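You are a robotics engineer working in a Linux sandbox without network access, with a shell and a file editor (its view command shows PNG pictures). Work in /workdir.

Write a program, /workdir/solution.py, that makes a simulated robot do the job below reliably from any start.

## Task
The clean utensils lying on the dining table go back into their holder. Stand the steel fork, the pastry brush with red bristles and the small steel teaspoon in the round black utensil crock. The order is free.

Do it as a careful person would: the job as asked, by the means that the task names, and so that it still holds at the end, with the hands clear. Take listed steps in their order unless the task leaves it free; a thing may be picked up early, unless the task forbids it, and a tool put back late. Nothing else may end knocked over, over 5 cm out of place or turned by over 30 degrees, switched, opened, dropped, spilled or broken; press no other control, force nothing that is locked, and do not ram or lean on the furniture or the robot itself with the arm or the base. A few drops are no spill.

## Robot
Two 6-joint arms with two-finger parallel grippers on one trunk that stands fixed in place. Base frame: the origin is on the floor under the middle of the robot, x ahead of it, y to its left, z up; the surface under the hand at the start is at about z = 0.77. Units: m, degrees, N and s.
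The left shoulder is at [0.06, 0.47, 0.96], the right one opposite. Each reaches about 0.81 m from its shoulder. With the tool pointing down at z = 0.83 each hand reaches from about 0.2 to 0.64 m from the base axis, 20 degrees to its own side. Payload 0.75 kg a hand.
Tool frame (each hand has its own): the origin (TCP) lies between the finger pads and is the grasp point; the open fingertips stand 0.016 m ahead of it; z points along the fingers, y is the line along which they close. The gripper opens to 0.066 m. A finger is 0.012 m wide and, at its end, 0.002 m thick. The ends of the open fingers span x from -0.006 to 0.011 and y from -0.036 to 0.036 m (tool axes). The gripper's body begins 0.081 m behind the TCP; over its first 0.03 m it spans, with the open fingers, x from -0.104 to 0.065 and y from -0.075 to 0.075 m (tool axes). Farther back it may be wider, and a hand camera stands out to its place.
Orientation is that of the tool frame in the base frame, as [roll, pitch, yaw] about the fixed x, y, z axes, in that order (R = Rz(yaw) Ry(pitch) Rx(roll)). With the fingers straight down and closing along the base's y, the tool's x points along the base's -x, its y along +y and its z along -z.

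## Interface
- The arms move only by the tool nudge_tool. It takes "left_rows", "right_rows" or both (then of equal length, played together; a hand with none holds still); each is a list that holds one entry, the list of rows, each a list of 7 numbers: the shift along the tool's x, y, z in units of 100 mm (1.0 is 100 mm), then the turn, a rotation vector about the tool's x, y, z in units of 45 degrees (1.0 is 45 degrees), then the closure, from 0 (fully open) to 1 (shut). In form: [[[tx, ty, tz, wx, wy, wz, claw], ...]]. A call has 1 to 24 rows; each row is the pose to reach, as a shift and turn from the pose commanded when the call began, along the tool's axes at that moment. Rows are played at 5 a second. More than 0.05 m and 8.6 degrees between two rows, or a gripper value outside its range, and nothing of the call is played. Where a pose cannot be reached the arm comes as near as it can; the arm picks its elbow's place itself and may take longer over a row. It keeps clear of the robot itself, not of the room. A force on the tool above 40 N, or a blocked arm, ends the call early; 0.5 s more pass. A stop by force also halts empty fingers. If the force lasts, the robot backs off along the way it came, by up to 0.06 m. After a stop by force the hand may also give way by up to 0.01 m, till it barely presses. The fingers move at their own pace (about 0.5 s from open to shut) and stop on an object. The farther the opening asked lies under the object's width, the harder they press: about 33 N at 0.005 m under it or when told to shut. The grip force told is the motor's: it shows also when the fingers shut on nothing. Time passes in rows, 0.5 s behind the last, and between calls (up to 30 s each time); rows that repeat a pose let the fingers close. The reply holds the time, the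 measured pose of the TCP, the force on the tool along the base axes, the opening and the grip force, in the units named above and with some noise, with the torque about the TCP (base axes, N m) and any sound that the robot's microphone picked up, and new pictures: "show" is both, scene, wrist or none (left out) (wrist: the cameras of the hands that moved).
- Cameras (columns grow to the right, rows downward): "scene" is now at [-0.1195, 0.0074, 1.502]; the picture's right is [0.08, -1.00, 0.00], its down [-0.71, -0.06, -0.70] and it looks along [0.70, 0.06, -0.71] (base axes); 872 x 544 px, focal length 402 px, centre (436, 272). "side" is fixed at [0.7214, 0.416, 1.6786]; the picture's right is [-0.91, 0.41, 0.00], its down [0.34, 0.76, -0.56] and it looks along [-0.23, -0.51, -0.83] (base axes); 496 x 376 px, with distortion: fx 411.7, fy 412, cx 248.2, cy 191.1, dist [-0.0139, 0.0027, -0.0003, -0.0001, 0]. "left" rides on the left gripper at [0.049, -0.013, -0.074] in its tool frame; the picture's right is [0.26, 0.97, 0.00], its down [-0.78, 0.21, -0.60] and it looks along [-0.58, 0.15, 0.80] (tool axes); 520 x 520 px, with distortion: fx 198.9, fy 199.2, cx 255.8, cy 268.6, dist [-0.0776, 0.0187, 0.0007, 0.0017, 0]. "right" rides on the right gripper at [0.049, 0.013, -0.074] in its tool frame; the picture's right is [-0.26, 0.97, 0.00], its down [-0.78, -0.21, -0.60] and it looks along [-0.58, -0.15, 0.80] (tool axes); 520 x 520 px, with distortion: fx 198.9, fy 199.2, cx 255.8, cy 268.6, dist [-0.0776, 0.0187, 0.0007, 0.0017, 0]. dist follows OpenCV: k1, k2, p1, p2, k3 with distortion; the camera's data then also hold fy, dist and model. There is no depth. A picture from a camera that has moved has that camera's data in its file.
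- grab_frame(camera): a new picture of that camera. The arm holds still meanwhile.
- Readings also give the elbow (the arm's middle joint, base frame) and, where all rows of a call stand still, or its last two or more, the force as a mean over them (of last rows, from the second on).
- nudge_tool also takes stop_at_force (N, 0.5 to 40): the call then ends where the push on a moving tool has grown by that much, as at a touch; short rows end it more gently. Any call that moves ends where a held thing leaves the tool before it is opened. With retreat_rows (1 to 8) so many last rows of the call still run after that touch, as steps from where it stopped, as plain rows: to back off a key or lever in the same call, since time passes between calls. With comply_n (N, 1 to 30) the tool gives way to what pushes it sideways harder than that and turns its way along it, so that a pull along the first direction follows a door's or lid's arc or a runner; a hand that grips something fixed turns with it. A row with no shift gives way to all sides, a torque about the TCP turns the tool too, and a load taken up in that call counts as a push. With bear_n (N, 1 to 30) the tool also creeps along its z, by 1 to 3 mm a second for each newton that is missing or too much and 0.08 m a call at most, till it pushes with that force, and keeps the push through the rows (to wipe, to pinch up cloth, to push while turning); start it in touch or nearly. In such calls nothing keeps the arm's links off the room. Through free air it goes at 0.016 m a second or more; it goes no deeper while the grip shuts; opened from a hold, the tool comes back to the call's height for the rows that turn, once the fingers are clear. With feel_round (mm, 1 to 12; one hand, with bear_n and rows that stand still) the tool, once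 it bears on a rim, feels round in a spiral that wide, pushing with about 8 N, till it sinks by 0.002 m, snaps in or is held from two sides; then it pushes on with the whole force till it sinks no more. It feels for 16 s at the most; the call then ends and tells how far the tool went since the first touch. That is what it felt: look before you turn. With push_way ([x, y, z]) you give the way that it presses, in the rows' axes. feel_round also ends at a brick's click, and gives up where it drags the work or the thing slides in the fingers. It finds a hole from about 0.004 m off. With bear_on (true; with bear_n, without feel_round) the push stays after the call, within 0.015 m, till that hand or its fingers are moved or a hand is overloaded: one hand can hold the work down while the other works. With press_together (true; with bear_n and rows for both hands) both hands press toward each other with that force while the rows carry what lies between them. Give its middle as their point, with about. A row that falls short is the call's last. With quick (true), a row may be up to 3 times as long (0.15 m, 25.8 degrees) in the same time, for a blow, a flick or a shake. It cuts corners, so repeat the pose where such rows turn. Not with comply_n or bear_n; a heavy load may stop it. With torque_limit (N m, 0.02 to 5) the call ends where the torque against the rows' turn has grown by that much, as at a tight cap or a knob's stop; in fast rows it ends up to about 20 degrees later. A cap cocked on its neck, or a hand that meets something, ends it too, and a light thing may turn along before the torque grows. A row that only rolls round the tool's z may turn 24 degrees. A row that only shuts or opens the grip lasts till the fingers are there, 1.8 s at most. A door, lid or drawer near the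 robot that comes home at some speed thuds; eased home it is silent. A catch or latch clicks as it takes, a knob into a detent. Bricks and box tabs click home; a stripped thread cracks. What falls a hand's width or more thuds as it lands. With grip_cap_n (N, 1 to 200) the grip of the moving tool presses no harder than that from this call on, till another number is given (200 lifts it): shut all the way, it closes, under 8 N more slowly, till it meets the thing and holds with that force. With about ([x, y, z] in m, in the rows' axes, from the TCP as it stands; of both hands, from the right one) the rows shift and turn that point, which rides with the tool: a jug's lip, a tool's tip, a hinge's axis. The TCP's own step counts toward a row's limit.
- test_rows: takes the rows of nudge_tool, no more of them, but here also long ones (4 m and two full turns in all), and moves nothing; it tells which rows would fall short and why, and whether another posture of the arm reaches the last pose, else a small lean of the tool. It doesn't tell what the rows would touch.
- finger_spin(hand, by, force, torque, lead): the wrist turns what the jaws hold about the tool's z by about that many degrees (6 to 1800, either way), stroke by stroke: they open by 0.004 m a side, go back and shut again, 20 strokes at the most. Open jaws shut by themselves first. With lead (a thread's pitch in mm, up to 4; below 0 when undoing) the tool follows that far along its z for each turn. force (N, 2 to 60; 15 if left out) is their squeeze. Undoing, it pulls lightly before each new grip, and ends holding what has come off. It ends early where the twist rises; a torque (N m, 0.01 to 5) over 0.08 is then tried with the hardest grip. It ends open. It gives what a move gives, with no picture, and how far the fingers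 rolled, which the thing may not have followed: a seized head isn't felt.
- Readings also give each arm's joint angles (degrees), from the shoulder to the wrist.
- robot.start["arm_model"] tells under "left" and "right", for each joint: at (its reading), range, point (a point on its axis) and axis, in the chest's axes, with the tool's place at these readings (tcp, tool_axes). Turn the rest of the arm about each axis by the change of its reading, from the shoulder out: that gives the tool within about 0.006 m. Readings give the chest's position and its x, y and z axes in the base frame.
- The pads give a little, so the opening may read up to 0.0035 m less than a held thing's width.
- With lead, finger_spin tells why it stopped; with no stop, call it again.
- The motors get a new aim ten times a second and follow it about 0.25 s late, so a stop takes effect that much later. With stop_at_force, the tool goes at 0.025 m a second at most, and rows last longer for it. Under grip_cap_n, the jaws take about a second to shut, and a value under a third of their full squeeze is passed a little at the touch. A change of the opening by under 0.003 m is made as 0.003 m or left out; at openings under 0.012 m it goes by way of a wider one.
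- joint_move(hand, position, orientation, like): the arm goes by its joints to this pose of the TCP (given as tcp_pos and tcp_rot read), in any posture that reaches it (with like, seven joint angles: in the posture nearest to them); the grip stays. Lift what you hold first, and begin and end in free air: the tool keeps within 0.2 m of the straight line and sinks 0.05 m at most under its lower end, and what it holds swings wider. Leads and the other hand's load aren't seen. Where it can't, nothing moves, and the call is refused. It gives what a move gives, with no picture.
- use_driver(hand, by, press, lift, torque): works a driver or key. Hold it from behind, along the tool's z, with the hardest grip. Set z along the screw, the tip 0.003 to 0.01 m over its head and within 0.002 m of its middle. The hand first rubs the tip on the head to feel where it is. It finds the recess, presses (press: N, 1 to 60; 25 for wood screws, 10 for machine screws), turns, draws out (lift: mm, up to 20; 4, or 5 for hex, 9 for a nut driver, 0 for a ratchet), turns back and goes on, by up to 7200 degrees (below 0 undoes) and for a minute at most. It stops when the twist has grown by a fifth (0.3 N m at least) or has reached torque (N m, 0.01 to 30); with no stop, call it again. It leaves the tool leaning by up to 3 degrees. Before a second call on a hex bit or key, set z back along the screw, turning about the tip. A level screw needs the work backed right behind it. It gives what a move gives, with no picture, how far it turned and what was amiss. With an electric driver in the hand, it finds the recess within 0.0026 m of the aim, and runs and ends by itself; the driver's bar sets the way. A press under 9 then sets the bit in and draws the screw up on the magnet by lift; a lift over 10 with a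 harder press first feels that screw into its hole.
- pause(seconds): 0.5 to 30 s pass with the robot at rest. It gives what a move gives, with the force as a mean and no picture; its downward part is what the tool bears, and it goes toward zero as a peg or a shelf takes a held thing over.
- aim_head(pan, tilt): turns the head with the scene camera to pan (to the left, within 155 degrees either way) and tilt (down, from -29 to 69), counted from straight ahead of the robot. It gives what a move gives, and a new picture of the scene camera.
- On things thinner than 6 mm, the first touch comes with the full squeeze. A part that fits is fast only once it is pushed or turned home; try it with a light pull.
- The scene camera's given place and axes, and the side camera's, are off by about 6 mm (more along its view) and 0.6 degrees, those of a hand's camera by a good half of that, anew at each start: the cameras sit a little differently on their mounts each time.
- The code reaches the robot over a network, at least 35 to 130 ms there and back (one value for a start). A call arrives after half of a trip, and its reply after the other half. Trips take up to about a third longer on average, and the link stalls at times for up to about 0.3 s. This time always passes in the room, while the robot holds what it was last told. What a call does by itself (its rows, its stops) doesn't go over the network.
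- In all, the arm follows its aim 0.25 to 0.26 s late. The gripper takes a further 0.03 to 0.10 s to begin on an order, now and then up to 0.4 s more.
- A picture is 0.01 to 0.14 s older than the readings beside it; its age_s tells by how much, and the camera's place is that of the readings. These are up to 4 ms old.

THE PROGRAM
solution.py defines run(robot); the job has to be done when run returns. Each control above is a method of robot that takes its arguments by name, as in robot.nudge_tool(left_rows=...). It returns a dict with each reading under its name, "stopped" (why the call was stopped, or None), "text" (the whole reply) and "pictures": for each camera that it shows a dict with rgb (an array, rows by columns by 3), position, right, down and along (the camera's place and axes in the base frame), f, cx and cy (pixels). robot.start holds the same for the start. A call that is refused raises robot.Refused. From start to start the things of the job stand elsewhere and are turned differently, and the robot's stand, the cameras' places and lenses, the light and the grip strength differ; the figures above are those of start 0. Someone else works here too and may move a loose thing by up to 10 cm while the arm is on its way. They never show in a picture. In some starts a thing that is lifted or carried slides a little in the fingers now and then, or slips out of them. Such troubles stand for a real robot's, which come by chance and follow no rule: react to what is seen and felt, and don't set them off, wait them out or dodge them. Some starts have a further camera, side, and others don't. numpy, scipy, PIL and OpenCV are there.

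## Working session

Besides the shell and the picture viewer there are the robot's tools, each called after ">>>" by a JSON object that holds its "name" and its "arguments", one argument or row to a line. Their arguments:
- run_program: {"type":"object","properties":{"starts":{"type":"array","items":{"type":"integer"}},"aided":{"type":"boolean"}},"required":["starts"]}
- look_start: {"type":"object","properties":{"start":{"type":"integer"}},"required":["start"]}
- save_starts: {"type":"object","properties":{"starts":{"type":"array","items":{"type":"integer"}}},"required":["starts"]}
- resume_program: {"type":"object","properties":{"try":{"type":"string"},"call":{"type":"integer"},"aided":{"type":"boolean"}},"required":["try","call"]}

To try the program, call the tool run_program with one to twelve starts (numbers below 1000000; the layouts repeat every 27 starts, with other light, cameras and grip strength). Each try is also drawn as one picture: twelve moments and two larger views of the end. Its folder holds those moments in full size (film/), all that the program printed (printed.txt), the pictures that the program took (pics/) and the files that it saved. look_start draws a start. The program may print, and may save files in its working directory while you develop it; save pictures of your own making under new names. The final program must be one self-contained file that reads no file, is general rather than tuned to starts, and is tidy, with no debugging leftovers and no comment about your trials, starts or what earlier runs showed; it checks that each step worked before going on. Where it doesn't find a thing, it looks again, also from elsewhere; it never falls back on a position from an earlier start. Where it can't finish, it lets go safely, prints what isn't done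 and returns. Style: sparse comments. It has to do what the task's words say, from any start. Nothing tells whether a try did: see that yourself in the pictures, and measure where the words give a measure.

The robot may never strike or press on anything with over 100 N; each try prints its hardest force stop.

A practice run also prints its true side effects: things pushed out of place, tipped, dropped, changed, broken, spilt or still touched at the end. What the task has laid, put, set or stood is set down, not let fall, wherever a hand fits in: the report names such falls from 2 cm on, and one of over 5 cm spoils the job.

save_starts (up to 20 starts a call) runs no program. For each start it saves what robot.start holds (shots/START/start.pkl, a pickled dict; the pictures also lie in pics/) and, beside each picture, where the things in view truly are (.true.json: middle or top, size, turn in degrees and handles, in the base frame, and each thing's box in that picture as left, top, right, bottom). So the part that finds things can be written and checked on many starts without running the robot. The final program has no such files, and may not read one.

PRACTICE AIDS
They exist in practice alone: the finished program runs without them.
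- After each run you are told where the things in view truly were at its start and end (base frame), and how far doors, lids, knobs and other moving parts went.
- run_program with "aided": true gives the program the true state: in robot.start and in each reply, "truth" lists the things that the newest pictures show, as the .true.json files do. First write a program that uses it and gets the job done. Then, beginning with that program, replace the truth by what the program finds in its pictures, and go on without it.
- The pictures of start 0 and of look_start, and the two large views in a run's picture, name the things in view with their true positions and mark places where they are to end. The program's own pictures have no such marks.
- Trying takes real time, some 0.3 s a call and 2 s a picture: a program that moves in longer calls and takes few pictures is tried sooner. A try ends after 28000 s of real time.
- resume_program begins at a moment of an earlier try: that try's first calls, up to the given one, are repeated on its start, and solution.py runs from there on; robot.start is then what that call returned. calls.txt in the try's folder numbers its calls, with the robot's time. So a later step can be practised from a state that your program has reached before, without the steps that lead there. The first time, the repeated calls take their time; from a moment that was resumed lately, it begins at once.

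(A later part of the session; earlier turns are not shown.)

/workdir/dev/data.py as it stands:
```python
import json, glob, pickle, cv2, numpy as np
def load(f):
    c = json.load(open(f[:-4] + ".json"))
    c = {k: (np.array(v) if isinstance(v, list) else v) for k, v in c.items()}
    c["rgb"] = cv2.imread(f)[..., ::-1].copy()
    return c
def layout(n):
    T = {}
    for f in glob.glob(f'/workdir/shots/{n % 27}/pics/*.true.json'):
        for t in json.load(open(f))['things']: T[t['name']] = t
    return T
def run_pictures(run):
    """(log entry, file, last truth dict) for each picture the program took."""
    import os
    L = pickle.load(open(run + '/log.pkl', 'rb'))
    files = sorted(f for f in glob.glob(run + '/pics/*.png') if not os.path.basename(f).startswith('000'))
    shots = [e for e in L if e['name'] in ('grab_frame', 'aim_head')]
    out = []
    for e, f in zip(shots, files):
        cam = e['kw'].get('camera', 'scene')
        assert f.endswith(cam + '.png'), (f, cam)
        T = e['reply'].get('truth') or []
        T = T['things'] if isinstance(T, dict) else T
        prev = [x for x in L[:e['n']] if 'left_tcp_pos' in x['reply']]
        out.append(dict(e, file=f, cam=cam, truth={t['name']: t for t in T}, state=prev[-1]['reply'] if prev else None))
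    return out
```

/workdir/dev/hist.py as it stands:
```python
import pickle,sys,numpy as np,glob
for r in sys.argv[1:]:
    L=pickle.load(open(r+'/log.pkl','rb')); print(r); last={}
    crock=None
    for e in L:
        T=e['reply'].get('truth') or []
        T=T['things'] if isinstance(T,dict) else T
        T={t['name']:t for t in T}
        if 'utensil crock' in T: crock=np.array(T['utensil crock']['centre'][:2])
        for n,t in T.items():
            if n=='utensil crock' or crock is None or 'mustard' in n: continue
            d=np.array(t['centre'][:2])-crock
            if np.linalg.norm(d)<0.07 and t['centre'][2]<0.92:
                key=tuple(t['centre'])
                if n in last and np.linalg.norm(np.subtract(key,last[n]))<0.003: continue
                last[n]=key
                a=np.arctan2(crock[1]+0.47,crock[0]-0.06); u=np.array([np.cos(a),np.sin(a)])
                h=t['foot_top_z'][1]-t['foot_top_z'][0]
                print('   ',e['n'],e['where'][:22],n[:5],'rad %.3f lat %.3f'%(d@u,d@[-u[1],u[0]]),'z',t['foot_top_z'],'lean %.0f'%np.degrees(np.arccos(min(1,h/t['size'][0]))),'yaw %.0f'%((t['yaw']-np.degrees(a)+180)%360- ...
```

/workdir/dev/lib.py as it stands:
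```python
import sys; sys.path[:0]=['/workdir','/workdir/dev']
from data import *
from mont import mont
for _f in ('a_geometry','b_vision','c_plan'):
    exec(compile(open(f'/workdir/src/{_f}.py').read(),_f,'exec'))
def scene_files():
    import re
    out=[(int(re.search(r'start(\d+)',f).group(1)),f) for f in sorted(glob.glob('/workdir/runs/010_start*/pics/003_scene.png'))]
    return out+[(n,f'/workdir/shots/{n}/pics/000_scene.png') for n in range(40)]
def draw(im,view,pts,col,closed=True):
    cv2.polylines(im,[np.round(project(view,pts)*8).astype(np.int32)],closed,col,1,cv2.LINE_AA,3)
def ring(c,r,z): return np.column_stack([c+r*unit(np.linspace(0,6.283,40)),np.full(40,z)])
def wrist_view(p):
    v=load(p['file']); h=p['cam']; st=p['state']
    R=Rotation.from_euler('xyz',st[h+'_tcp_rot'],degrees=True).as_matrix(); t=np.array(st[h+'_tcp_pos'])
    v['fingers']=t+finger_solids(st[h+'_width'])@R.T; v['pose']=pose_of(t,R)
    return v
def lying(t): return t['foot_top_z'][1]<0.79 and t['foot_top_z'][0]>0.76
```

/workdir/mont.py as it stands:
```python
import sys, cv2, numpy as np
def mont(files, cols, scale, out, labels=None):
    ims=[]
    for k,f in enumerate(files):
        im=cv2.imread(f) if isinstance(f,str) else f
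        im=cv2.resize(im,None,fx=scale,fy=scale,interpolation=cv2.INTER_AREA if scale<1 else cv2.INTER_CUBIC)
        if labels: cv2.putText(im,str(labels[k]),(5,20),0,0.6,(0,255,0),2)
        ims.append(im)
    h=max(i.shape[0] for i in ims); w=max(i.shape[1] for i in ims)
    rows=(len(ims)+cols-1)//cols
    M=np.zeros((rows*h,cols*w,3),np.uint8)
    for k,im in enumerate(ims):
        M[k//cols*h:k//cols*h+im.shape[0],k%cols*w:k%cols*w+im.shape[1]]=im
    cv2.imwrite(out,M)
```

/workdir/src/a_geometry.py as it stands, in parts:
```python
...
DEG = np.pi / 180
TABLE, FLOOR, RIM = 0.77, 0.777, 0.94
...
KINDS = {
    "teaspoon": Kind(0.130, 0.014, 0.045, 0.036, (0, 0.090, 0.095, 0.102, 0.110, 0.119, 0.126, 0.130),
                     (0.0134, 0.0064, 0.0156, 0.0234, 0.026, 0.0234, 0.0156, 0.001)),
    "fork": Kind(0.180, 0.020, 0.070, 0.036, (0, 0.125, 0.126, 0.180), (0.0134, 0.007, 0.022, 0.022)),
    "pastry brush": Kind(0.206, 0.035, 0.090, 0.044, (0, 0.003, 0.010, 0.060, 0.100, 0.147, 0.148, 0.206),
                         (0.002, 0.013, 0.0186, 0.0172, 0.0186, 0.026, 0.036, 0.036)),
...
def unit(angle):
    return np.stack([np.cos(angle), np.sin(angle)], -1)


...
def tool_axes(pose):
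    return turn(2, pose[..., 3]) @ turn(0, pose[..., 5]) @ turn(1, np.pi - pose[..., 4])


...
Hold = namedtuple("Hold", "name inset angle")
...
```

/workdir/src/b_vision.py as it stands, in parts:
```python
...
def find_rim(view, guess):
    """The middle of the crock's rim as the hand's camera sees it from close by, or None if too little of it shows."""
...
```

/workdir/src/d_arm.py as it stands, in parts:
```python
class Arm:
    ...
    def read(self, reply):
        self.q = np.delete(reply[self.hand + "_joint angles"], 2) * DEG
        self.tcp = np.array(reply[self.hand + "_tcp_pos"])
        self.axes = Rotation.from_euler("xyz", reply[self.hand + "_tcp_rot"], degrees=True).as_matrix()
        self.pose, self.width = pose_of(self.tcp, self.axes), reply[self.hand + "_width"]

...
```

View /workdir/tmp/m.png

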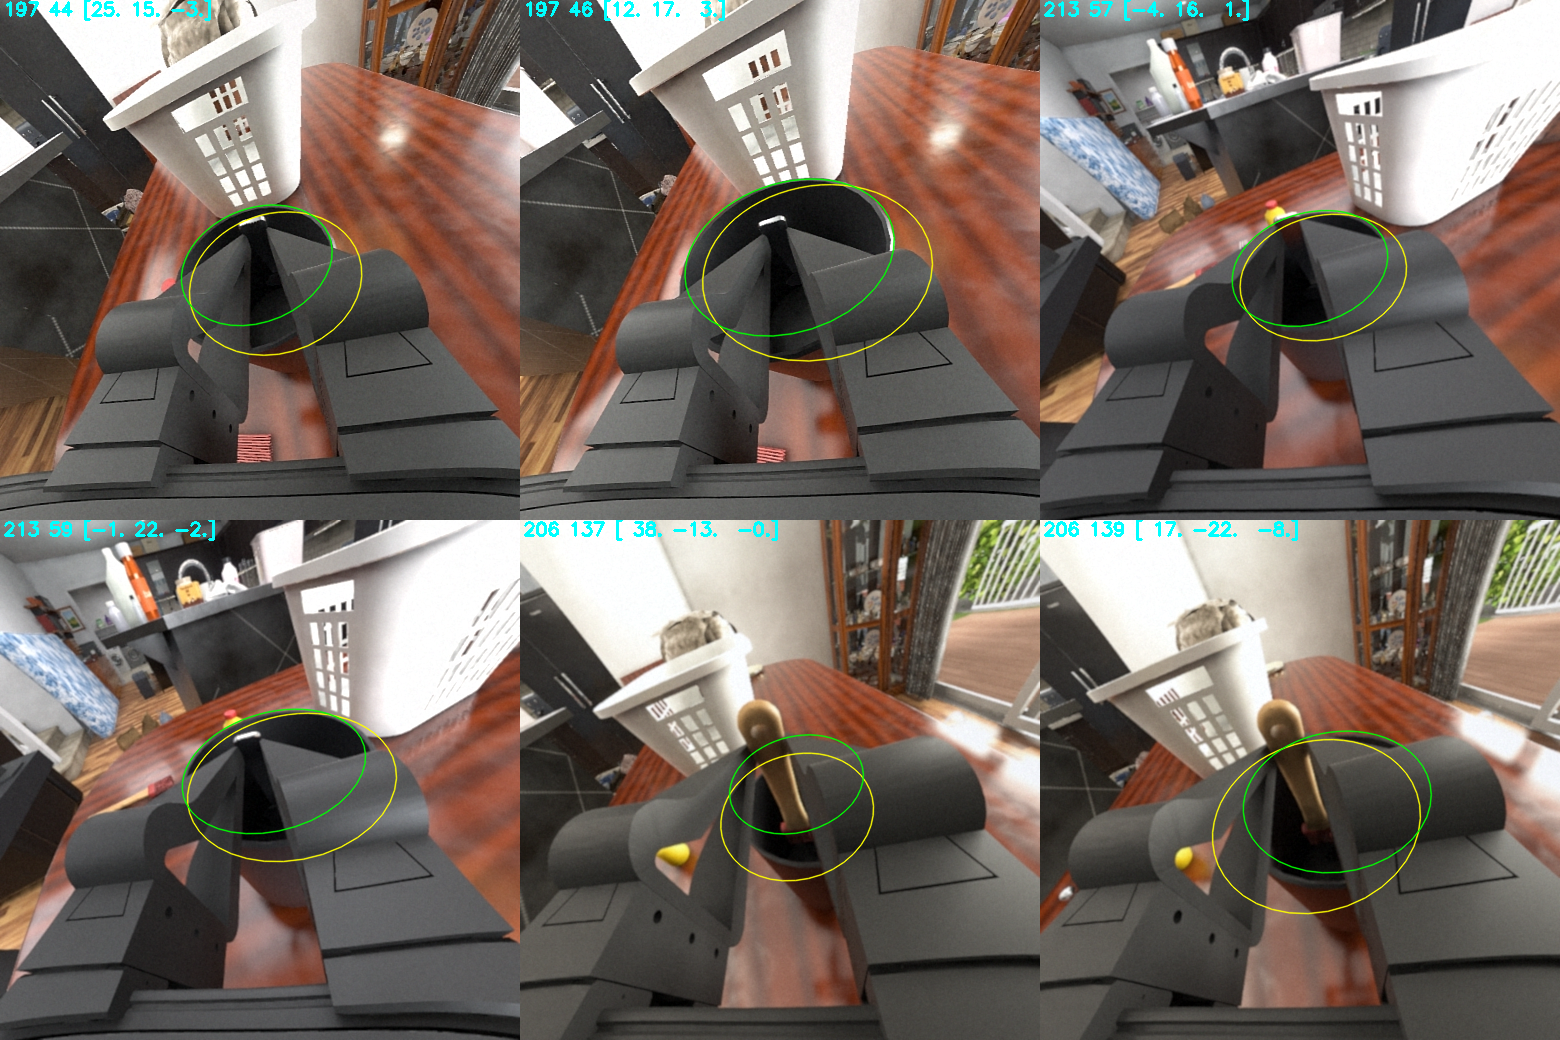

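```bash
cd /workdir; grep -l "debug_look" runs/*/trace.txt | tr '\n' ' '; python3 dev/held.py runs/015_* 2>&1 | tail -20; python3 dev/hist.py runs/016_* | cut -c1-130
```

```text
runs/015_start162/trace.txt runs/015_start164/trace.txt runs/015_start170/trace.txt runs/015_start177/trace.txt runs/015_start178/trace.txt runs/015_start186/trace.txt runs/016_start197/trace.txt runs/016_start201/trace.txt runs/016_start204/trace.txt runs/016_start206/trace.txt runs/016_start207/trace.txt runs/016_start208/trace.txt runs/016_start213/trace.txt runs/016_start216/trace.txt Traceback (most recent call last):
  File "/workdir/dev/held.py", line 21, in <module>
    u=rel['head']-rel['foot']; u/=norm(u); v=np.array([-u[1],u[0]])
      ~~~^^^^^^^^
KeyError: 'head'
runs/016_start197
    45 advance>stand>move teasp rad -0.004 lat -0.007 z [0.853, 0.978] lean 16 yaw -17 tilt 110
    48 advance>stand>move teasp rad -0.015 lat 0.002 z [0.84, 0.965] lean 16 yaw -18 tilt 109
    50 advance>stand>let_go>g teasp rad -0.026 lat 0.017 z [0.774, 0.889] lean 28 yaw -32 tilt 120
    106 advance>stand>move pastr rad 0.000 lat 0.044 z [0.802, 1.006] lean 8 yaw -45 tilt 105
    108 advance>stand>let_go>g pastr rad -0.000 lat 0.047 z [0.774, 0.977] lean 10 yaw -47 tilt 105
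runs/016_start201
    86 advance>stand>move teasp rad 0.033 lat -0.001 z [0.849, 0.976] lean 12 yaw 167 tilt 105
    88 advance>stand>settle>m teasp rad 0.032 lat -0.007 z [0.834, 0.96] lean 14 yaw 166 tilt 106
    89 advance>stand>settle>m teasp rad 0.035 lat -0.008 z [0.842, 0.969] lean 12 yaw 165 tilt 105
    90 advance>stand>move teasp rad 0.033 lat -0.010 z [0.816, 0.942] lean 14 yaw 166 tilt 106
    92 advance>stand>let_go>g teasp rad 0.042 lat -0.015 z [0.774, 0.9] lean 14 yaw 170 tilt 106
    116 advance>stand>move fork rad -0.027 lat 0.025 z [0.826, 1.0] lean 15 yaw -58 tilt 108
    118 advance>stand>move fork rad -0.029 lat 0.027 z [0.803, 0.977] lean 15 yaw -58 tilt 108
    120 advance>stand>let_go>g fork rad -0.038 lat 0.029 z [0.774, 0.95] lean 12 yaw -64 tilt 103
    160 advance>stand>move pastr rad 0.033 lat 0.034 z [0.811, 1.014] lean 10 yaw -109 tilt 105
    162 advance>stand>move pastr rad 0.035 lat 0.035 z [0.787, 0.99] lean 10 yaw -109 tilt 105
    164 advance>stand>let_go>g pastr rad 0.034 lat 0.033 z [0.774, 0.977] lean 10 yaw -109 tilt 104
    164 advance>stand>let_go>g fork rad -0.037 lat 0.031 z [0.774, 0.95] lean 12 yaw -70 tilt 103
runs/016_start204
    61 advance>stand>move teasp rad -0.025 lat 0.048 z [0.84, 0.968] lean 10 yaw -57 tilt 76
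    63 advance>stand>settle>m teasp rad -0.018 lat 0.045 z [0.837, 0.965] lean 10 yaw -65 tilt 76
    64 advance>stand>move teasp rad -0.018 lat 0.045 z [0.815, 0.943] lean 10 yaw -65 tilt 76
    66 advance>stand>let_go>g teasp rad 0.004 lat 0.050 z [0.774, 0.902] lean 10 yaw -143 tilt 75
    89 advance>stand>move fork rad 0.024 lat -0.031 z [0.825, 1.0] lean 14 yaw 128 tilt 75
    91 advance>stand>move fork rad 0.025 lat -0.032 z [0.802, 0.977] lean 14 yaw 128 tilt 75
    93 advance>stand>let_go>g fork rad 0.033 lat -0.033 z [0.774, 0.951] lean 10 yaw 132 tilt 78
    145 advance>stand>move pastr rad -0.024 lat -0.041 z [0.817, 1.019] lean 11 yaw 95 tilt 75
    147 advance>stand>move pastr rad -0.024 lat -0.040 z [0.792, 0.994] lean 11 yaw 95 tilt 75
    149 advance>stand>let_go>g pastr rad -0.024 lat -0.040 z [0.774, 0.978] lean 8 yaw 99 tilt 76
runs/016_start206
    82 advance>stand>move fork rad 0.036 lat -0.006 z [0.816, 0.992] lean 12 yaw 169 tilt 75
    84 advance>stand>move fork rad 0.037 lat -0.004 z [0.79, 0.965] lean 14 yaw 168 tilt 75
    86 advance>stand>let_go>g fork rad 0.040 lat -0.005 z [0.774, 0.948] lean 15 yaw 168 tilt 73
    138 advance>stand>move fork rad 0.042 lat -0.015 z [0.774, 0.949] lean 14 yaw 150 tilt 76
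    140 advance>stand>settle>m pastr rad -0.012 lat 0.015 z [0.804, 1.003] lean 15 yaw -30 tilt 110
    141 advance>stand>move pastr rad -0.014 lat 0.017 z [0.778, 0.977] lean 15 yaw -31 tilt 110
    143 advance>stand>let_go>g pastr rad -0.018 lat 0.025 z [0.774, 0.966] lean 21 yaw -36 tilt 115
runs/016_start207
    55 advance>stand>move teasp rad 0.045 lat 0.007 z [0.83, 0.957] lean 12 yaw -168 tilt 74
    57 advance>stand>move teasp rad 0.045 lat 0.001 z [0.806, 0.934] lean 10 yaw -170 tilt 75
    59 advance>stand>let_go>g teasp rad 0.049 lat -0.015 z [0.774, 0.902] lean 10 yaw 133 tilt 77
    127 advance>stand>move fork rad 0.029 lat -0.041 z [0.815, 0.988] lean 16 yaw 159 tilt 71
    129 advance>stand>let_go>g fork rad 0.027 lat -0.046 z [0.774, 0.953] lean 6 yaw 166 tilt 82
    154 advance>stand>move teasp rad 0.050 lat -0.015 z [0.776, 0.905] lean 7 yaw 132 tilt 78
    154 advance>stand>move pastr rad -0.043 lat 0.037 z [0.814, 1.018] lean 8 yaw -36 tilt 106
    154 advance>stand>move fork rad 0.028 lat -0.045 z [0.776, 0.956] lean 0 yaw 169 tilt 83
    156 advance>stand>move teasp rad 0.051 lat -0.017 z [0.782, 0.912] lean 0 yaw 131 tilt 82
    156 advance>stand>move pastr rad -0.038 lat 0.035 z [0.781, 0.985] lean 8 yaw -34 tilt 105
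    156 advance>stand>move fork rad 0.027 lat -0.046 z [0.782, 0.963] lean 0 yaw -167 tilt 86
    158 advance>stand>let_go>g teasp rad 0.049 lat -0.015 z [0.774, 0.902] lean 10 yaw 133 tilt 77
    158 advance>stand>let_go>g pastr rad 0.011 lat -0.010 z [0.774, 0.961] lean 25 yaw 133 tilt 62
    158 advance>stand>let_go>g fork rad 0.028 lat -0.042 z [0.774, 0.954] lean 0 yaw 165 tilt 79
runs/016_start208
    137 advance>stand>move teasp rad 0.036 lat 0.019 z [0.817, 0.944] lean 12 yaw -142 tilt 73
    139 advance>stand>move teasp rad 0.037 lat 0.019 z [0.793, 0.92] lean 12 yaw -142 tilt 73
    141 advance>stand>let_go>g teasp rad 0.043 lat 0.022 z [0.774, 0.901] lean 12 yaw -131 tilt 75
    177 advance>stand>move fork rad -0.033 lat -0.015 z [0.829, 1.008] lean 6 yaw 52 tilt 100
    180 advance>stand>move fork rad -0.019 lat -0.031 z [0.812, 0.99] lean 9 yaw 53 tilt 100
    182 advance>stand>let_go>g fork rad -0.023 lat -0.043 z [0.774, 0.951] lean 10 yaw 63 tilt 102
    231 advance>stand>settle>m fork rad -0.025 lat -0.042 z [0.774, 0.951] lean 10 yaw 58 tilt 102
    232 advance>stand>settle>m teasp rad 0.044 lat 0.018 z [0.774, 0.901] lean 12 yaw -135 tilt 75
    233 advance>stand>move teasp rad 0.048 lat 0.006 z [0.775, 0.902] lean 12 yaw -148 tilt 74
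    233 advance>stand>move pastr rad 0.034 lat 0.035 z [0.798, 0.997] lean 15 yaw -144 tilt 71
    233 advance>stand>move fork rad -0.034 lat -0.034 z [0.777, 0.955] lean 9 yaw 44 tilt 100
    235 advance>stand>let_go>g pastr rad 0.034 lat 0.033 z [0.774, 0.978] lean 8 yaw -148 tilt 78
    235 advance>stand>let_go>g fork rad -0.035 lat -0.034 z [0.775, 0.953] lean 9 yaw 44 tilt 101
runs/016_start213
    61 advance>stand>move teasp rad -0.014 lat -0.006 z [0.842, 0.967] lean 16 yaw 34 tilt 109
    63 advance>stand>let_go>g teasp rad -0.027 lat -0.025 z [0.774, 0.893] lean 24 yaw 28 tilt 116
    169 advance>stand>move pastr rad -0.018 lat 0.040 z [0.802, 0.997] lean 19 yaw -39 tilt 113
    171 advance>stand>let_go>g pastr rad -0.016 lat 0.039 z [0.774, 0.974] lean 14 yaw -33 tilt 108
runs/016_start216
    52 advance>stand>move teasp rad -0.034 lat -0.013 z [0.842, 0.968] lean 14 yaw 16 tilt 107
    54 advance>stand>let_go>g teasp rad -0.044 lat -0.023 z [0.774, 0.9] lean 14 yaw -2 tilt 106
    105 advance>stand>move fork rad -0.004 lat 0.047 z [0.821, 0.991] lean 19 yaw -16 tilt 112
    107 advance>stand>move fork rad -0.004 lat 0.047 z [0.799, 0.969] lean 19 yaw -16 tilt 112
    109 advance>stand>let_go>g fork rad -0.005 lat 0.049 z [0.774, 0.945] lean 18 yaw -18 tilt 110
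    134 advance>stand>move pastr rad -0.008 lat -0.050 z [0.814, 1.016] lean 11 yaw 31 tilt 106
    136 advance>stand>move pastr rad -0.012 lat -0.049 z [0.79, 0.992] lean 11 yaw 31 tilt 105
    138 advance>stand>let_go>g pastr rad -0.012 lat -0.048 z [0.774, 0.976] lean 11 yaw 33 tilt 105
```

```bash
cd /workdir; cat > dev/rimset.py <<'E'
"""pictures taken over the crock with the effective crock place in the hand's frame"""
def rimset(pattern='runs/01[3-9]_*'):
    out=[]
    for r in sorted(glob.glob('/workdir/'+pattern)):
        try: P=run_pictures(r)
        except Exception as e: continue
        L=pickle.load(open(r+'/log.pkl','rb'))
        for i,p in enumerate(P):
            if p['cam']=='scene' or 'stand' not in p['where'] or 'pick' in p['where']: continue
            rel=[q for q in L[:p['n']-1] if 'release' in q.get('data',{})]
            if not rel: continue
            way,hold=rel[-1]['data']['release'][:2]
            if not isinstance(hold,dict) or hold['name'] not in p['truth']: continue
            t=p['truth'][hold['name']]
            if t['centre'][2]<0.82: continue
            tr=np.array([q for q in P[:i+1] if 'utensil crock' in q['truth']][-1]['truth']['utensil crock']['centre'][:2])
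            sc=[q for q in P[:i] if 'survey' in q.get('data',{})][-1]['data']['survey'][0]
            v=wrist_view(p); pose=v['pose']; H=Hold(**hold); K=KINDS[H.name]
            D=tool_axes(pose)@[-np.sin(H.angle),0,np.cos(H.angle)]
            mid=pose[:3]+D*(K.length/2-H.inset)
            out.append(dict(run=r[-12:],n=p['n'],view=v,hold=H,true=tr,scene=sc,eff=tr+mid[:2]-t['centre'][:2],dz=mid[2]-t['centre'][2],t=t,D=D,hand=p['cam'],file=p['file']))
    return out
E
cat > tmp/c5.py <<'E'
exec(open('/workdir/dev/lib.py').read()); exec(open('/workdir/dev/rimset.py').read())
S=rimset(); pickle.dump([dict(s,hold=tuple(s['hold'])) for s in S],open('tmp/rimset.pkl','wb'))
for s in S:
    v=s['view']; p=v['pose']; m=find_rim(v,s['scene']); u=unit(p[3])*np.sign(p[4]); B=np.array([u,[-u[1],u[0]]])
    print(s['run'],s['n'],s['hand'][0],s['hold'].name[:2],'b%4.0f t%4.0f z%.3f'%(s['hold'].angle/DEG,p[4]/DEG,p[2]),'eff-true',np.round(B@(s['eff']-s['true'])*1e3),'dz %.0f'%(s['dz']*1e3),'scene-eff',np.round(B@(s['scene']-s['eff'])*1e3),'' if m is None else 'wrist-eff %s z%.0f'%(np.round(B@(m[:2]-s['eff'])*1e3),(m[2]-RIM)*1e3))
E
python3 tmp/c5.py
```

```text
014_start135 50 r fo b -65 t  74 z1.009 eff-true [6. 6.] dz 0 scene-eff [  2. -22.] 
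014_start135 53 r fo b -65 t  75 z0.955 eff-true [8. 6.] dz 4 scene-eff [  1. -22.] 
014_start135 56 r fo b -65 t  75 z1.080 eff-true [20.  0.] dz 148 scene-eff [-12. -17.] wrist-eff [-7.  3.] z0
014_start135 78 r fo b -65 t  75 z1.151 eff-true [-1. 23.] dz 219 scene-eff [ 18. -25.] 
014_start135 80 r pa b -65 t  75 z1.026 eff-true [11. -8.] dz 1 scene-eff [6. 6.] wrist-eff [  4. -10.] z9
014_start135 83 r pa b -65 t  75 z0.960 eff-true [12. -7.] dz 3 scene-eff [5. 5.] 
014_start135 86 r pa b -65 t  75 z1.092 eff-true [ 29. -11.] dz 145 scene-eff [-12.   9.] wrist-eff [ -1. -10.] z-3
014_start136 116 r te b  60 t -50 z0.970 eff-true [-7. -5.] dz -8 scene-eff [6. 7.] wrist-eff [ 9. -1.] z-7
014_start136 119 r te b  60 t -50 z0.911 eff-true [-7. -6.] dz -8 scene-eff [6. 8.] wrist-eff [10.  1.] z-7
014_start136 122 r te b  60 t -49 z1.024 eff-true [-26. -25.] dz 138 scene-eff [25. 27.] wrist-eff [26. 18.] z-5
014_start136 169 r te b  60 t  70 z1.130 eff-true [-37. -33.] dz 325 scene-eff [36. 34.] wrist-eff [47. 23.] z-1
014_start136 171 r fo b -60 t  70 z1.015 eff-true [12. -5.] dz 6 scene-eff [-13.   7.] wrist-eff [-3. -0.] z5
014_start136 174 r fo b -60 t  70 z0.951 eff-true [13. -5.] dz 7 scene-eff [-14.   6.] 
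014_start136 177 r fo b -60 t  69 z1.073 eff-true [26. -7.] dz 141 scene-eff [-27.   9.] wrist-eff [-14.  -2.] z2
014_start136 240 r fo b -60 t -75 z1.143 eff-true [ -3. -48.] dz 327 scene-eff [ 5. 49.] 
014_start136 242 r pa b  65 t -75 z1.020 eff-true [-10.   1.] dz -17 scene-eff [12.  1.] wrist-eff [15. -0.] z-2
014_start136 245 r pa b  65 t -75 z0.954 eff-true [-9.  1.] dz -16 scene-eff [11.  1.] wrist-eff [16.  0.] z-0
014_start136 248 r pa b  65 t -74 z1.073 eff-true [-2. -0.] dz 136 scene-eff [3. 2.] wrist-eff [2. 3.] z-0
014_start138 52 r te b  60 t -49 z0.972 eff-true [-11.  -3.] dz 5 scene-eff [ 1. 11.] wrist-eff [17.  5.] z-3
014_start138 55 r te b  60 t -50 z0.912 eff-true [-10.  -6.] dz 6 scene-eff [ 1. 13.] wrist-eff [11.  5.] z-1
014_start138 58 r te b  60 t -50 z1.036 eff-true [-31.   2.] dz 152 scene-eff [22.  5.] wrist-eff [36.  4.] z4
014_start138 121 r te b  60 t  54 z1.134 eff-true [ 91. -71.] dz 320 scene-eff [-96.  59.] 
014_start138 123 r fo b -65 t  54 z1.007 eff-true [-12.  -7.] dz -10 scene-eff [ 8. -5.] wrist-eff [16.  3.] z-6
014_start138 126 r fo b -65 t  55 z0.943 eff-true [-7. -8.] dz -9 scene-eff [ 3. -4.] 
014_start138 129 r fo b -65 t  55 z1.074 eff-true [-18. -10.] dz 141 scene-eff [14. -2.] wrist-eff [17.  9.] z0
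014_start138 173 r fo b -65 t -75 z1.138 eff-true [-12.  61.] dz 327 scene-eff [  0. -58.] 
014_start138 175 r pa b  65 t -75 z1.019 eff-true [ -0. -14.] dz -2 scene-eff [-11.  17.] wrist-eff [13.  8.] z7
014_start138 178 r pa b  65 t -75 z0.955 eff-true [  0. -16.] dz -2 scene-eff [-12.  19.] wrist-eff [13.  6.] z5
014_start138 181 r pa b  65 t -75 z1.078 eff-true [ 23. -11.] dz 142 scene-eff [-34.  14.] wrist-eff [-18.  11.] z15
014_start145 44 r te b  60 t -50 z0.972 eff-true [-4. -2.] dz -3 scene-eff [13.  2.] wrist-eff [9. 2.] z-8
014_start145 47 r te b  60 t -50 z0.911 eff-true [-3. -2.] dz -3 scene-eff [12.  3.] wrist-eff [9. 3.] z-10
014_start145 50 r te b  60 t -50 z1.037 eff-true [-20. -10.] dz 148 scene-eff [30. 11.] 
014_start145 141 r te b  60 t  61 z1.127 eff-true [108.  32.] dz 316 scene-eff [-113.  -40.] 
014_start145 143 r fo b -75 t  61 z1.016 eff-true [-6. -4.] dz 5 scene-eff [ 1. -4.] wrist-eff [18. -8.] z2
014_start145 146 r fo b -75 t  61 z0.953 eff-true [-2. -5.] dz 5 scene-eff [-3. -3.] 
014_start145 149 r fo b -75 t  61 z1.074 eff-true [ -7. -14.] dz 146 scene-eff [2. 6.] 
014_start145 169 r fo b -75 t -69 z1.140 eff-true [-18. -62.] dz 329 scene-eff [24. 55.] 
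014_start145 171 r pa b  59 t -69 z1.017 eff-true [-4. -7.] dz -15 scene-eff [ 9. -0.] wrist-eff [8. 3.] z-4
014_start145 174 r pa b  59 t -69 z0.951 eff-true [-4. -7.] dz -14 scene-eff [10. -0.] wrist-eff [16.  3.] z-8
014_start145 177 r pa b  59 t -69 z1.083 eff-true [  7. -10.] dz 146 scene-eff [-1.  3.] wrist-eff [-6.  2.] z-2
015_start162 73 r te b  54 t -68 z1.002 eff-true [-0.  7.] dz 2 scene-eff [-7. -3.] wrist-eff [8. 4.] z2
015_start162 76 r te b  54 t -68 z0.953 eff-true [1. 7.] dz 4 scene-eff [-8. -4.] wrist-eff [11.  2.] z4
015_start162 124 r fo b -64 t  67 z1.023 eff-true [  8. -11.] dz -8 scene-eff [-16.   7.] wrist-eff [  0. -10.] z-4
015_start162 127 r fo b -64 t  68 z0.950 eff-true [ 10. -11.] dz -7 scene-eff [-18.   7.] 
015_start162 150 r pa b  80 t -67 z1.033 eff-true [ 5. -7.] dz -6 scene-eff [-12.   4.] 
015_start162 154 r pa b  80 t -70 z0.985 eff-true [ 16. -10.] dz -6 scene-eff [-23.   7.] 
015_start164 59 r te b  60 t -74 z1.004 eff-true [ 7. -9.] dz -4 scene-eff [-7. 12.] wrist-eff [-3.  1.] z-5
015_start164 62 r te b  60 t -74 z0.948 eff-true [  8. -11.] dz -3 scene-eff [-8. 14.] wrist-eff [-3. -1.] z-4
015_start164 115 r fo b -65 t  68 z1.022 eff-true [-6. -2.] dz -2 scene-eff [8. 4.] wrist-eff [4. 3.] z9
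015_start164 118 r fo b -65 t  68 z0.962 eff-true [-6. -2.] dz -1 scene-eff [8. 4.] 
015_start164 233 r pa b -75 t  70 z1.031 eff-true [ 3. -8.] dz -4 scene-eff [-2. 11.] wrist-eff [11.  1.] z-10
015_start164 238 r pa b -75 t  70 z0.956 eff-true [  2. -10.] dz -3 scene-eff [-1. 13.] 
015_start170 21 l te b  65 t -74 z0.995 eff-true [-3.  3.] dz -3 scene-eff [-5. -5.] wrist-eff [ 6. -4.] z-3
015_start170 53 l te b -65 t  79 z1.007 eff-true [-3.  3.] dz 1 scene-eff [-2. -3.] 
015_start170 111 r te b  60 t -74 z1.007 eff-true [-10.  16.] dz 12 scene-eff [  6. -11.] wrist-eff [17. -7.] z10
015_start170 114 r te b  60 t -74 z0.960 eff-true [-10.  18.] dz 13 scene-eff [  6. -13.] wrist-eff [13. -5.] z12
015_start170 140 r fo b -65 t  68 z1.027 eff-true [-7. 16.] dz -15 scene-eff [ 8. -9.] 
015_start170 144 r fo b -65 t  68 z0.956 eff-true [-6. 19.] dz -13 scene-eff [  8. -13.] 
015_start170 168 l pa b  85 t -89 z1.033 eff-true [2. 1.] dz -13 scene-eff [-10.  -2.] 
015_start170 172 l pa b  85 t -90 z0.960 eff-true [2. 1.] dz -13 scene-eff [-9. -2.] wrist-eff [-18.   2.] z3
015_start177 31 r fo b -75 t  56 z1.020 eff-true [0. 1.] dz -1 scene-eff [ -2. -14.] wrist-eff [-4. -1.] z-1
015_start177 34 r fo b -75 t  56 z0.948 eff-true [1. 1.] dz -1 scene-eff [ -2. -14.] 
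015_start177 82 r pa b  75 t -61 z1.031 eff-true [-1.  1.] dz -7 scene-eff [12.  7.] 
015_start177 86 r pa b  75 t -61 z0.954 eff-true [-2.  1.] dz -7 scene-eff [12.  7.] 
015_start178 54 r te b  70 t -57 z1.004 eff-true [-3.  2.] dz 6 scene-eff [ 2. -5.] 
015_start178 59 r te b  70 t -54 z0.917 eff-true [-3.  3.] dz 5 scene-eff [ 2. -5.] wrist-eff [3. 0.] z5
015_start178 82 r fo b  65 t -72 z1.021 eff-true [-6.  3.] dz -3 scene-eff [ 5. -6.] wrist-eff [3. 5.] z0
015_start178 85 r fo b  65 t -72 z0.952 eff-true [-6.  2.] dz -4 scene-eff [ 5. -5.] wrist-eff [-4.  3.] z-1
015_start178 131 r pa b -65 t  69 z1.030 eff-true [-2. -4.] dz -5 scene-eff [ 1. -0.] wrist-eff [-5. -1.] z9
015_start178 134 r pa b -65 t  69 z0.963 eff-true [-2. -4.] dz -7 scene-eff [2. 0.] 
015_start186 60 r te b -60 t  74 z1.005 eff-true [3. 4.] dz -5 scene-eff [  7. -13.] 
015_start186 64 r te b -60 t  74 z0.953 eff-true [3. 4.] dz -4 scene-eff [  7. -13.] 
015_start186 127 r pa b  65 t -69 z1.025 eff-true [ 3. -0.] dz 4 scene-eff [12.  4.] wrist-eff [ 7. -4.] z-6
015_start186 130 r pa b  65 t -69 z0.951 eff-true [4. 0.] dz 5 scene-eff [11.  3.] wrist-eff [ 3. -3.] z0
016_start197 44 r te b  60 t -76 z1.003 eff-true [-12.  18.] dz 8 scene-eff [ 21. -24.] wrist-eff [36. -3.] z-3
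016_start197 46 r te b  60 t -76 z0.967 eff-true [-11.  20.] dz 6 scene-eff [ 19. -27.] wrist-eff [24. -5.] z3
016_start197 49 r te b  60 t -76 z0.955 eff-true [-11.  21.] dz 7 scene-eff [ 20. -28.] wrist-eff [23. -2.] z6
016_start197 75 r fo b -60 t  75 z1.024 eff-true [-23.  21.] dz -42 scene-eff [ 22. -32.] 
016_start197 78 r fo b -60 t  75 z0.976 eff-true [-35.  26.] dz -58 scene-eff [ 34. -36.] 
016_start197 80 r fo b -60 t  75 z0.950 eff-true [-38.  28.] dz -70 scene-eff [ 37. -38.] 
016_start197 102 l pa b  75 t -89 z1.026 eff-true [ 4. -1.] dz -10 scene-eff [ 8. -1.] 
016_start197 105 l pa b  75 t -90 z0.980 eff-true [4. 0.] dz -11 scene-eff [ 7. -2.] 
016_start197 107 l pa b  75 t -90 z0.957 eff-true [3. 0.] dz -11 scene-eff [ 8. -2.] wrist-eff [ 2. -6.] z-3
016_start201 84 r te b  65 t -49 z0.994 eff-true [-5. -5.] dz -3 scene-eff [4. 7.] 
016_start201 87 r te b  65 t -49 z0.958 eff-true [-6. -4.] dz -3 scene-eff [4. 6.] wrist-eff [6. 0.] z-4
016_start201 91 r te b  65 t -48 z0.924 eff-true [-6. -4.] dz -3 scene-eff [4. 6.] wrist-eff [4. 1.] z-1
016_start201 114 l fo b -75 t  90 z1.029 eff-true [-4.  2.] dz 2 scene-eff [ 2. -0.] 
016_start201 117 l fo b -75 t  90 z0.981 eff-true [-3.  3.] dz 2 scene-eff [ 2. -1.] 
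016_start201 119 l fo b -75 t  90 z0.958 eff-true [-3.  2.] dz 2 scene-eff [ 2. -1.] 
016_start201 159 l pa b -60 t  74 z1.025 eff-true [ 5. -1.] dz -6 scene-eff [-7.  0.] wrist-eff [2. 1.] z-7
016_start201 161 l pa b -60 t  75 z0.970 eff-true [ 6. -2.] dz -5 scene-eff [-8.  1.] 
016_start201 163 l pa b -60 t  75 z0.947 eff-true [ 6. -1.] dz -6 scene-eff [-7.  1.] 
016_start204 59 r te b  54 t -38 z0.984 eff-true [-8.  1.] dz -9 scene-eff [17.  0.] 
016_start204 62 r te b  54 t -38 z0.943 eff-true [-9.  1.] dz -8 scene-eff [18.  1.] wrist-eff [11. -1.] z-2
016_start204 65 r te b  54 t -38 z0.917 eff-true [-8.  1.] dz -8 scene-eff [17.  2.] wrist-eff [10.  0.] z2
016_start204 88 r fo b -75 t  60 z1.018 eff-true [-1. -0.] dz -1 scene-eff [-8.  1.] wrist-eff [ 2. -0.] z0
016_start204 90 r fo b -75 t  60 z0.972 eff-true [-0.  1.] dz -1 scene-eff [-9. -0.] 
016_start204 92 r fo b -75 t  60 z0.949 eff-true [-0.  0.] dz -1 scene-eff [-9. -0.] 
016_start204 144 r pa b -70 t  54 z1.027 eff-true [ 2. -0.] dz -3 scene-eff [-9. -4.] wrist-eff [-4. -0.] z2
016_start204 146 r pa b -70 t  55 z0.979 eff-true [1. 1.] dz -4 scene-eff [-8. -5.] 
016_start204 148 r pa b -70 t  55 z0.954 eff-true [2. 1.] dz -3 scene-eff [-9. -5.] 
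016_start206 81 r fo b -70 t  55 z1.017 eff-true [ -3. -10.] dz -11 scene-eff [8. 0.] wrist-eff [-1. -1.] z-5
016_start206 83 r fo b -70 t  55 z0.962 eff-true [ -2. -11.] dz -11 scene-eff [7. 2.] 
016_start206 85 r fo b -70 t  55 z0.935 eff-true [ -2. -13.] dz -10 scene-eff [7. 3.] 
016_start206 137 r pa b  65 t -80 z1.028 eff-true [  2. -20.] dz 2 scene-eff [ 6. 15.] wrist-eff [37. 15.] z-0
016_start206 139 r pa b  65 t -81 z0.987 eff-true [  4. -21.] dz 3 scene-eff [ 5. 15.] wrist-eff [1. 4.] z1
016_start206 142 r pa b  65 t -79 z0.943 eff-true [ -1. -23.] dz 2 scene-eff [ 9. 17.] wrist-eff [10.  3.] z-2
016_start207 54 r te b -59 t  43 z0.987 eff-true [-1.  4.] dz 7 scene-eff [-6.  1.] wrist-eff [10.  4.] z10
016_start207 56 r te b -59 t  43 z0.948 eff-true [-1.  4.] dz 8 scene-eff [-7.  1.] 
016_start207 58 r te b -59 t  43 z0.925 eff-true [-1.  3.] dz 7 scene-eff [-8. -1.] 
016_start207 123 r fo b -70 t  56 z1.032 eff-true [-3.  7.] dz -4 scene-eff [-7. -7.] wrist-eff [4. 2.] z4
016_start207 125 r fo b -70 t  56 z0.989 eff-true [-4.  7.] dz -5 scene-eff [-7. -7.] 
016_start207 128 r fo b -70 t  55 z0.960 eff-true [-5.  8.] dz -5 scene-eff [-6. -7.] 
016_start207 152 l pa b -65 t  80 z1.029 eff-true [8. 2.] dz -6 scene-eff [-18.  -5.] 
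016_start207 155 l pa b -65 t  81 z0.984 eff-true [9. 2.] dz -6 scene-eff [-17.  -4.] 
016_start207 157 l pa b -65 t  80 z0.951 eff-true [9. 3.] dz -5 scene-eff [-11.  -5.] 
016_start208 136 r te b -55 t  39 z0.978 eff-true [-3.  0.] dz -2 scene-eff [6. 4.] wrist-eff [6. 4.] z0
016_start208 138 r te b -55 t  39 z0.929 eff-true [-2. -1.] dz -2 scene-eff [5. 5.] 
016_start208 140 r te b -55 t  39 z0.905 eff-true [-2. -2.] dz -1 scene-eff [5. 6.] 
016_start208 175 r fo b  69 t -85 z1.032 eff-true [  0. -10.] dz -5 scene-eff [ 4. 12.] 
016_start208 178 r fo b  69 t -85 z0.981 eff-true [ -0. -11.] dz -5 scene-eff [ 5. 14.] wrist-eff [ 3. -3.] z12
016_start208 181 r fo b  69 t -84 z0.964 eff-true [ -0. -11.] dz -6 scene-eff [ 5. 13.] wrist-eff [25. -1.] z9
016_start208 228 r pa b -65 t  50 z1.035 eff-true [ 1. -4.] dz -9 scene-eff [3. 7.] wrist-eff [5. 7.] z-2
016_start208 230 r pa b -65 t  50 z0.980 eff-true [ 0. -5.] dz -10 scene-eff [3. 9.] wrist-eff [9. 6.] z-1
016_start208 234 r pa b -65 t  50 z0.953 eff-true [ 1. -5.] dz -10 scene-eff [ -2. -12.] 
016_start213 57 r te b  64 t -80 z1.005 eff-true [-4.  6.] dz 1 scene-eff [-0. -1.] wrist-eff [16.  5.] z1
016_start213 59 r te b  64 t -80 z0.973 eff-true [-4.  5.] dz 1 scene-eff [ 0. -1.] wrist-eff [24.  5.] z-2
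016_start213 62 r te b  64 t -80 z0.952 eff-true [-4.  5.] dz 2 scene-eff [-0. -1.] wrist-eff [15.  4.] z1
016_start213 166 r pa b -59 t  74 z1.025 eff-true [-0. -0.] dz -9 scene-eff [-5. -3.] wrist-eff [ 5. -4.] z-0
016_start213 168 r pa b -59 t  74 z0.975 eff-true [-0.  0.] dz -10 scene-eff [-5. -3.] 
016_start213 170 r pa b -59 t  74 z0.953 eff-true [0. 1.] dz -9 scene-eff [-5. -4.] 
016_start216 48 r te b  54 t -70 z1.004 eff-true [2. 9.] dz -11 scene-eff [ 15. -16.] wrist-eff [2. 2.] z-5
016_start216 50 r te b  54 t -70 z0.963 eff-true [5. 9.] dz -8 scene-eff [ 13. -17.] wrist-eff [3. 3.] z-0
016_start216 53 r te b  54 t -70 z0.948 eff-true [5. 9.] dz -6 scene-eff [ 12. -16.] wrist-eff [3. 3.] z0
016_start216 103 r fo b -64 t  79 z1.021 eff-true [ -1. -10.] dz 2 scene-eff [18. 18.] 
016_start216 106 r fo b -64 t  79 z0.976 eff-true [ 0. -9.] dz 4 scene-eff [17. 17.] 
016_start216 108 r fo b -64 t  80 z0.955 eff-true [-0. -8.] dz 4 scene-eff [17. 16.] 
016_start216 132 r pa b -65 t  80 z1.033 eff-true [10.  6.] dz -2 scene-eff [  7. -15.] 
016_start216 135 r pa b -65 t  80 z0.981 eff-true [11.  6.] dz -2 scene-eff [  6. -14.] 
016_start216 137 r pa b -65 t  80 z0.958 eff-true [11.  5.] dz -1 scene-eff [  5. -14.] 
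```

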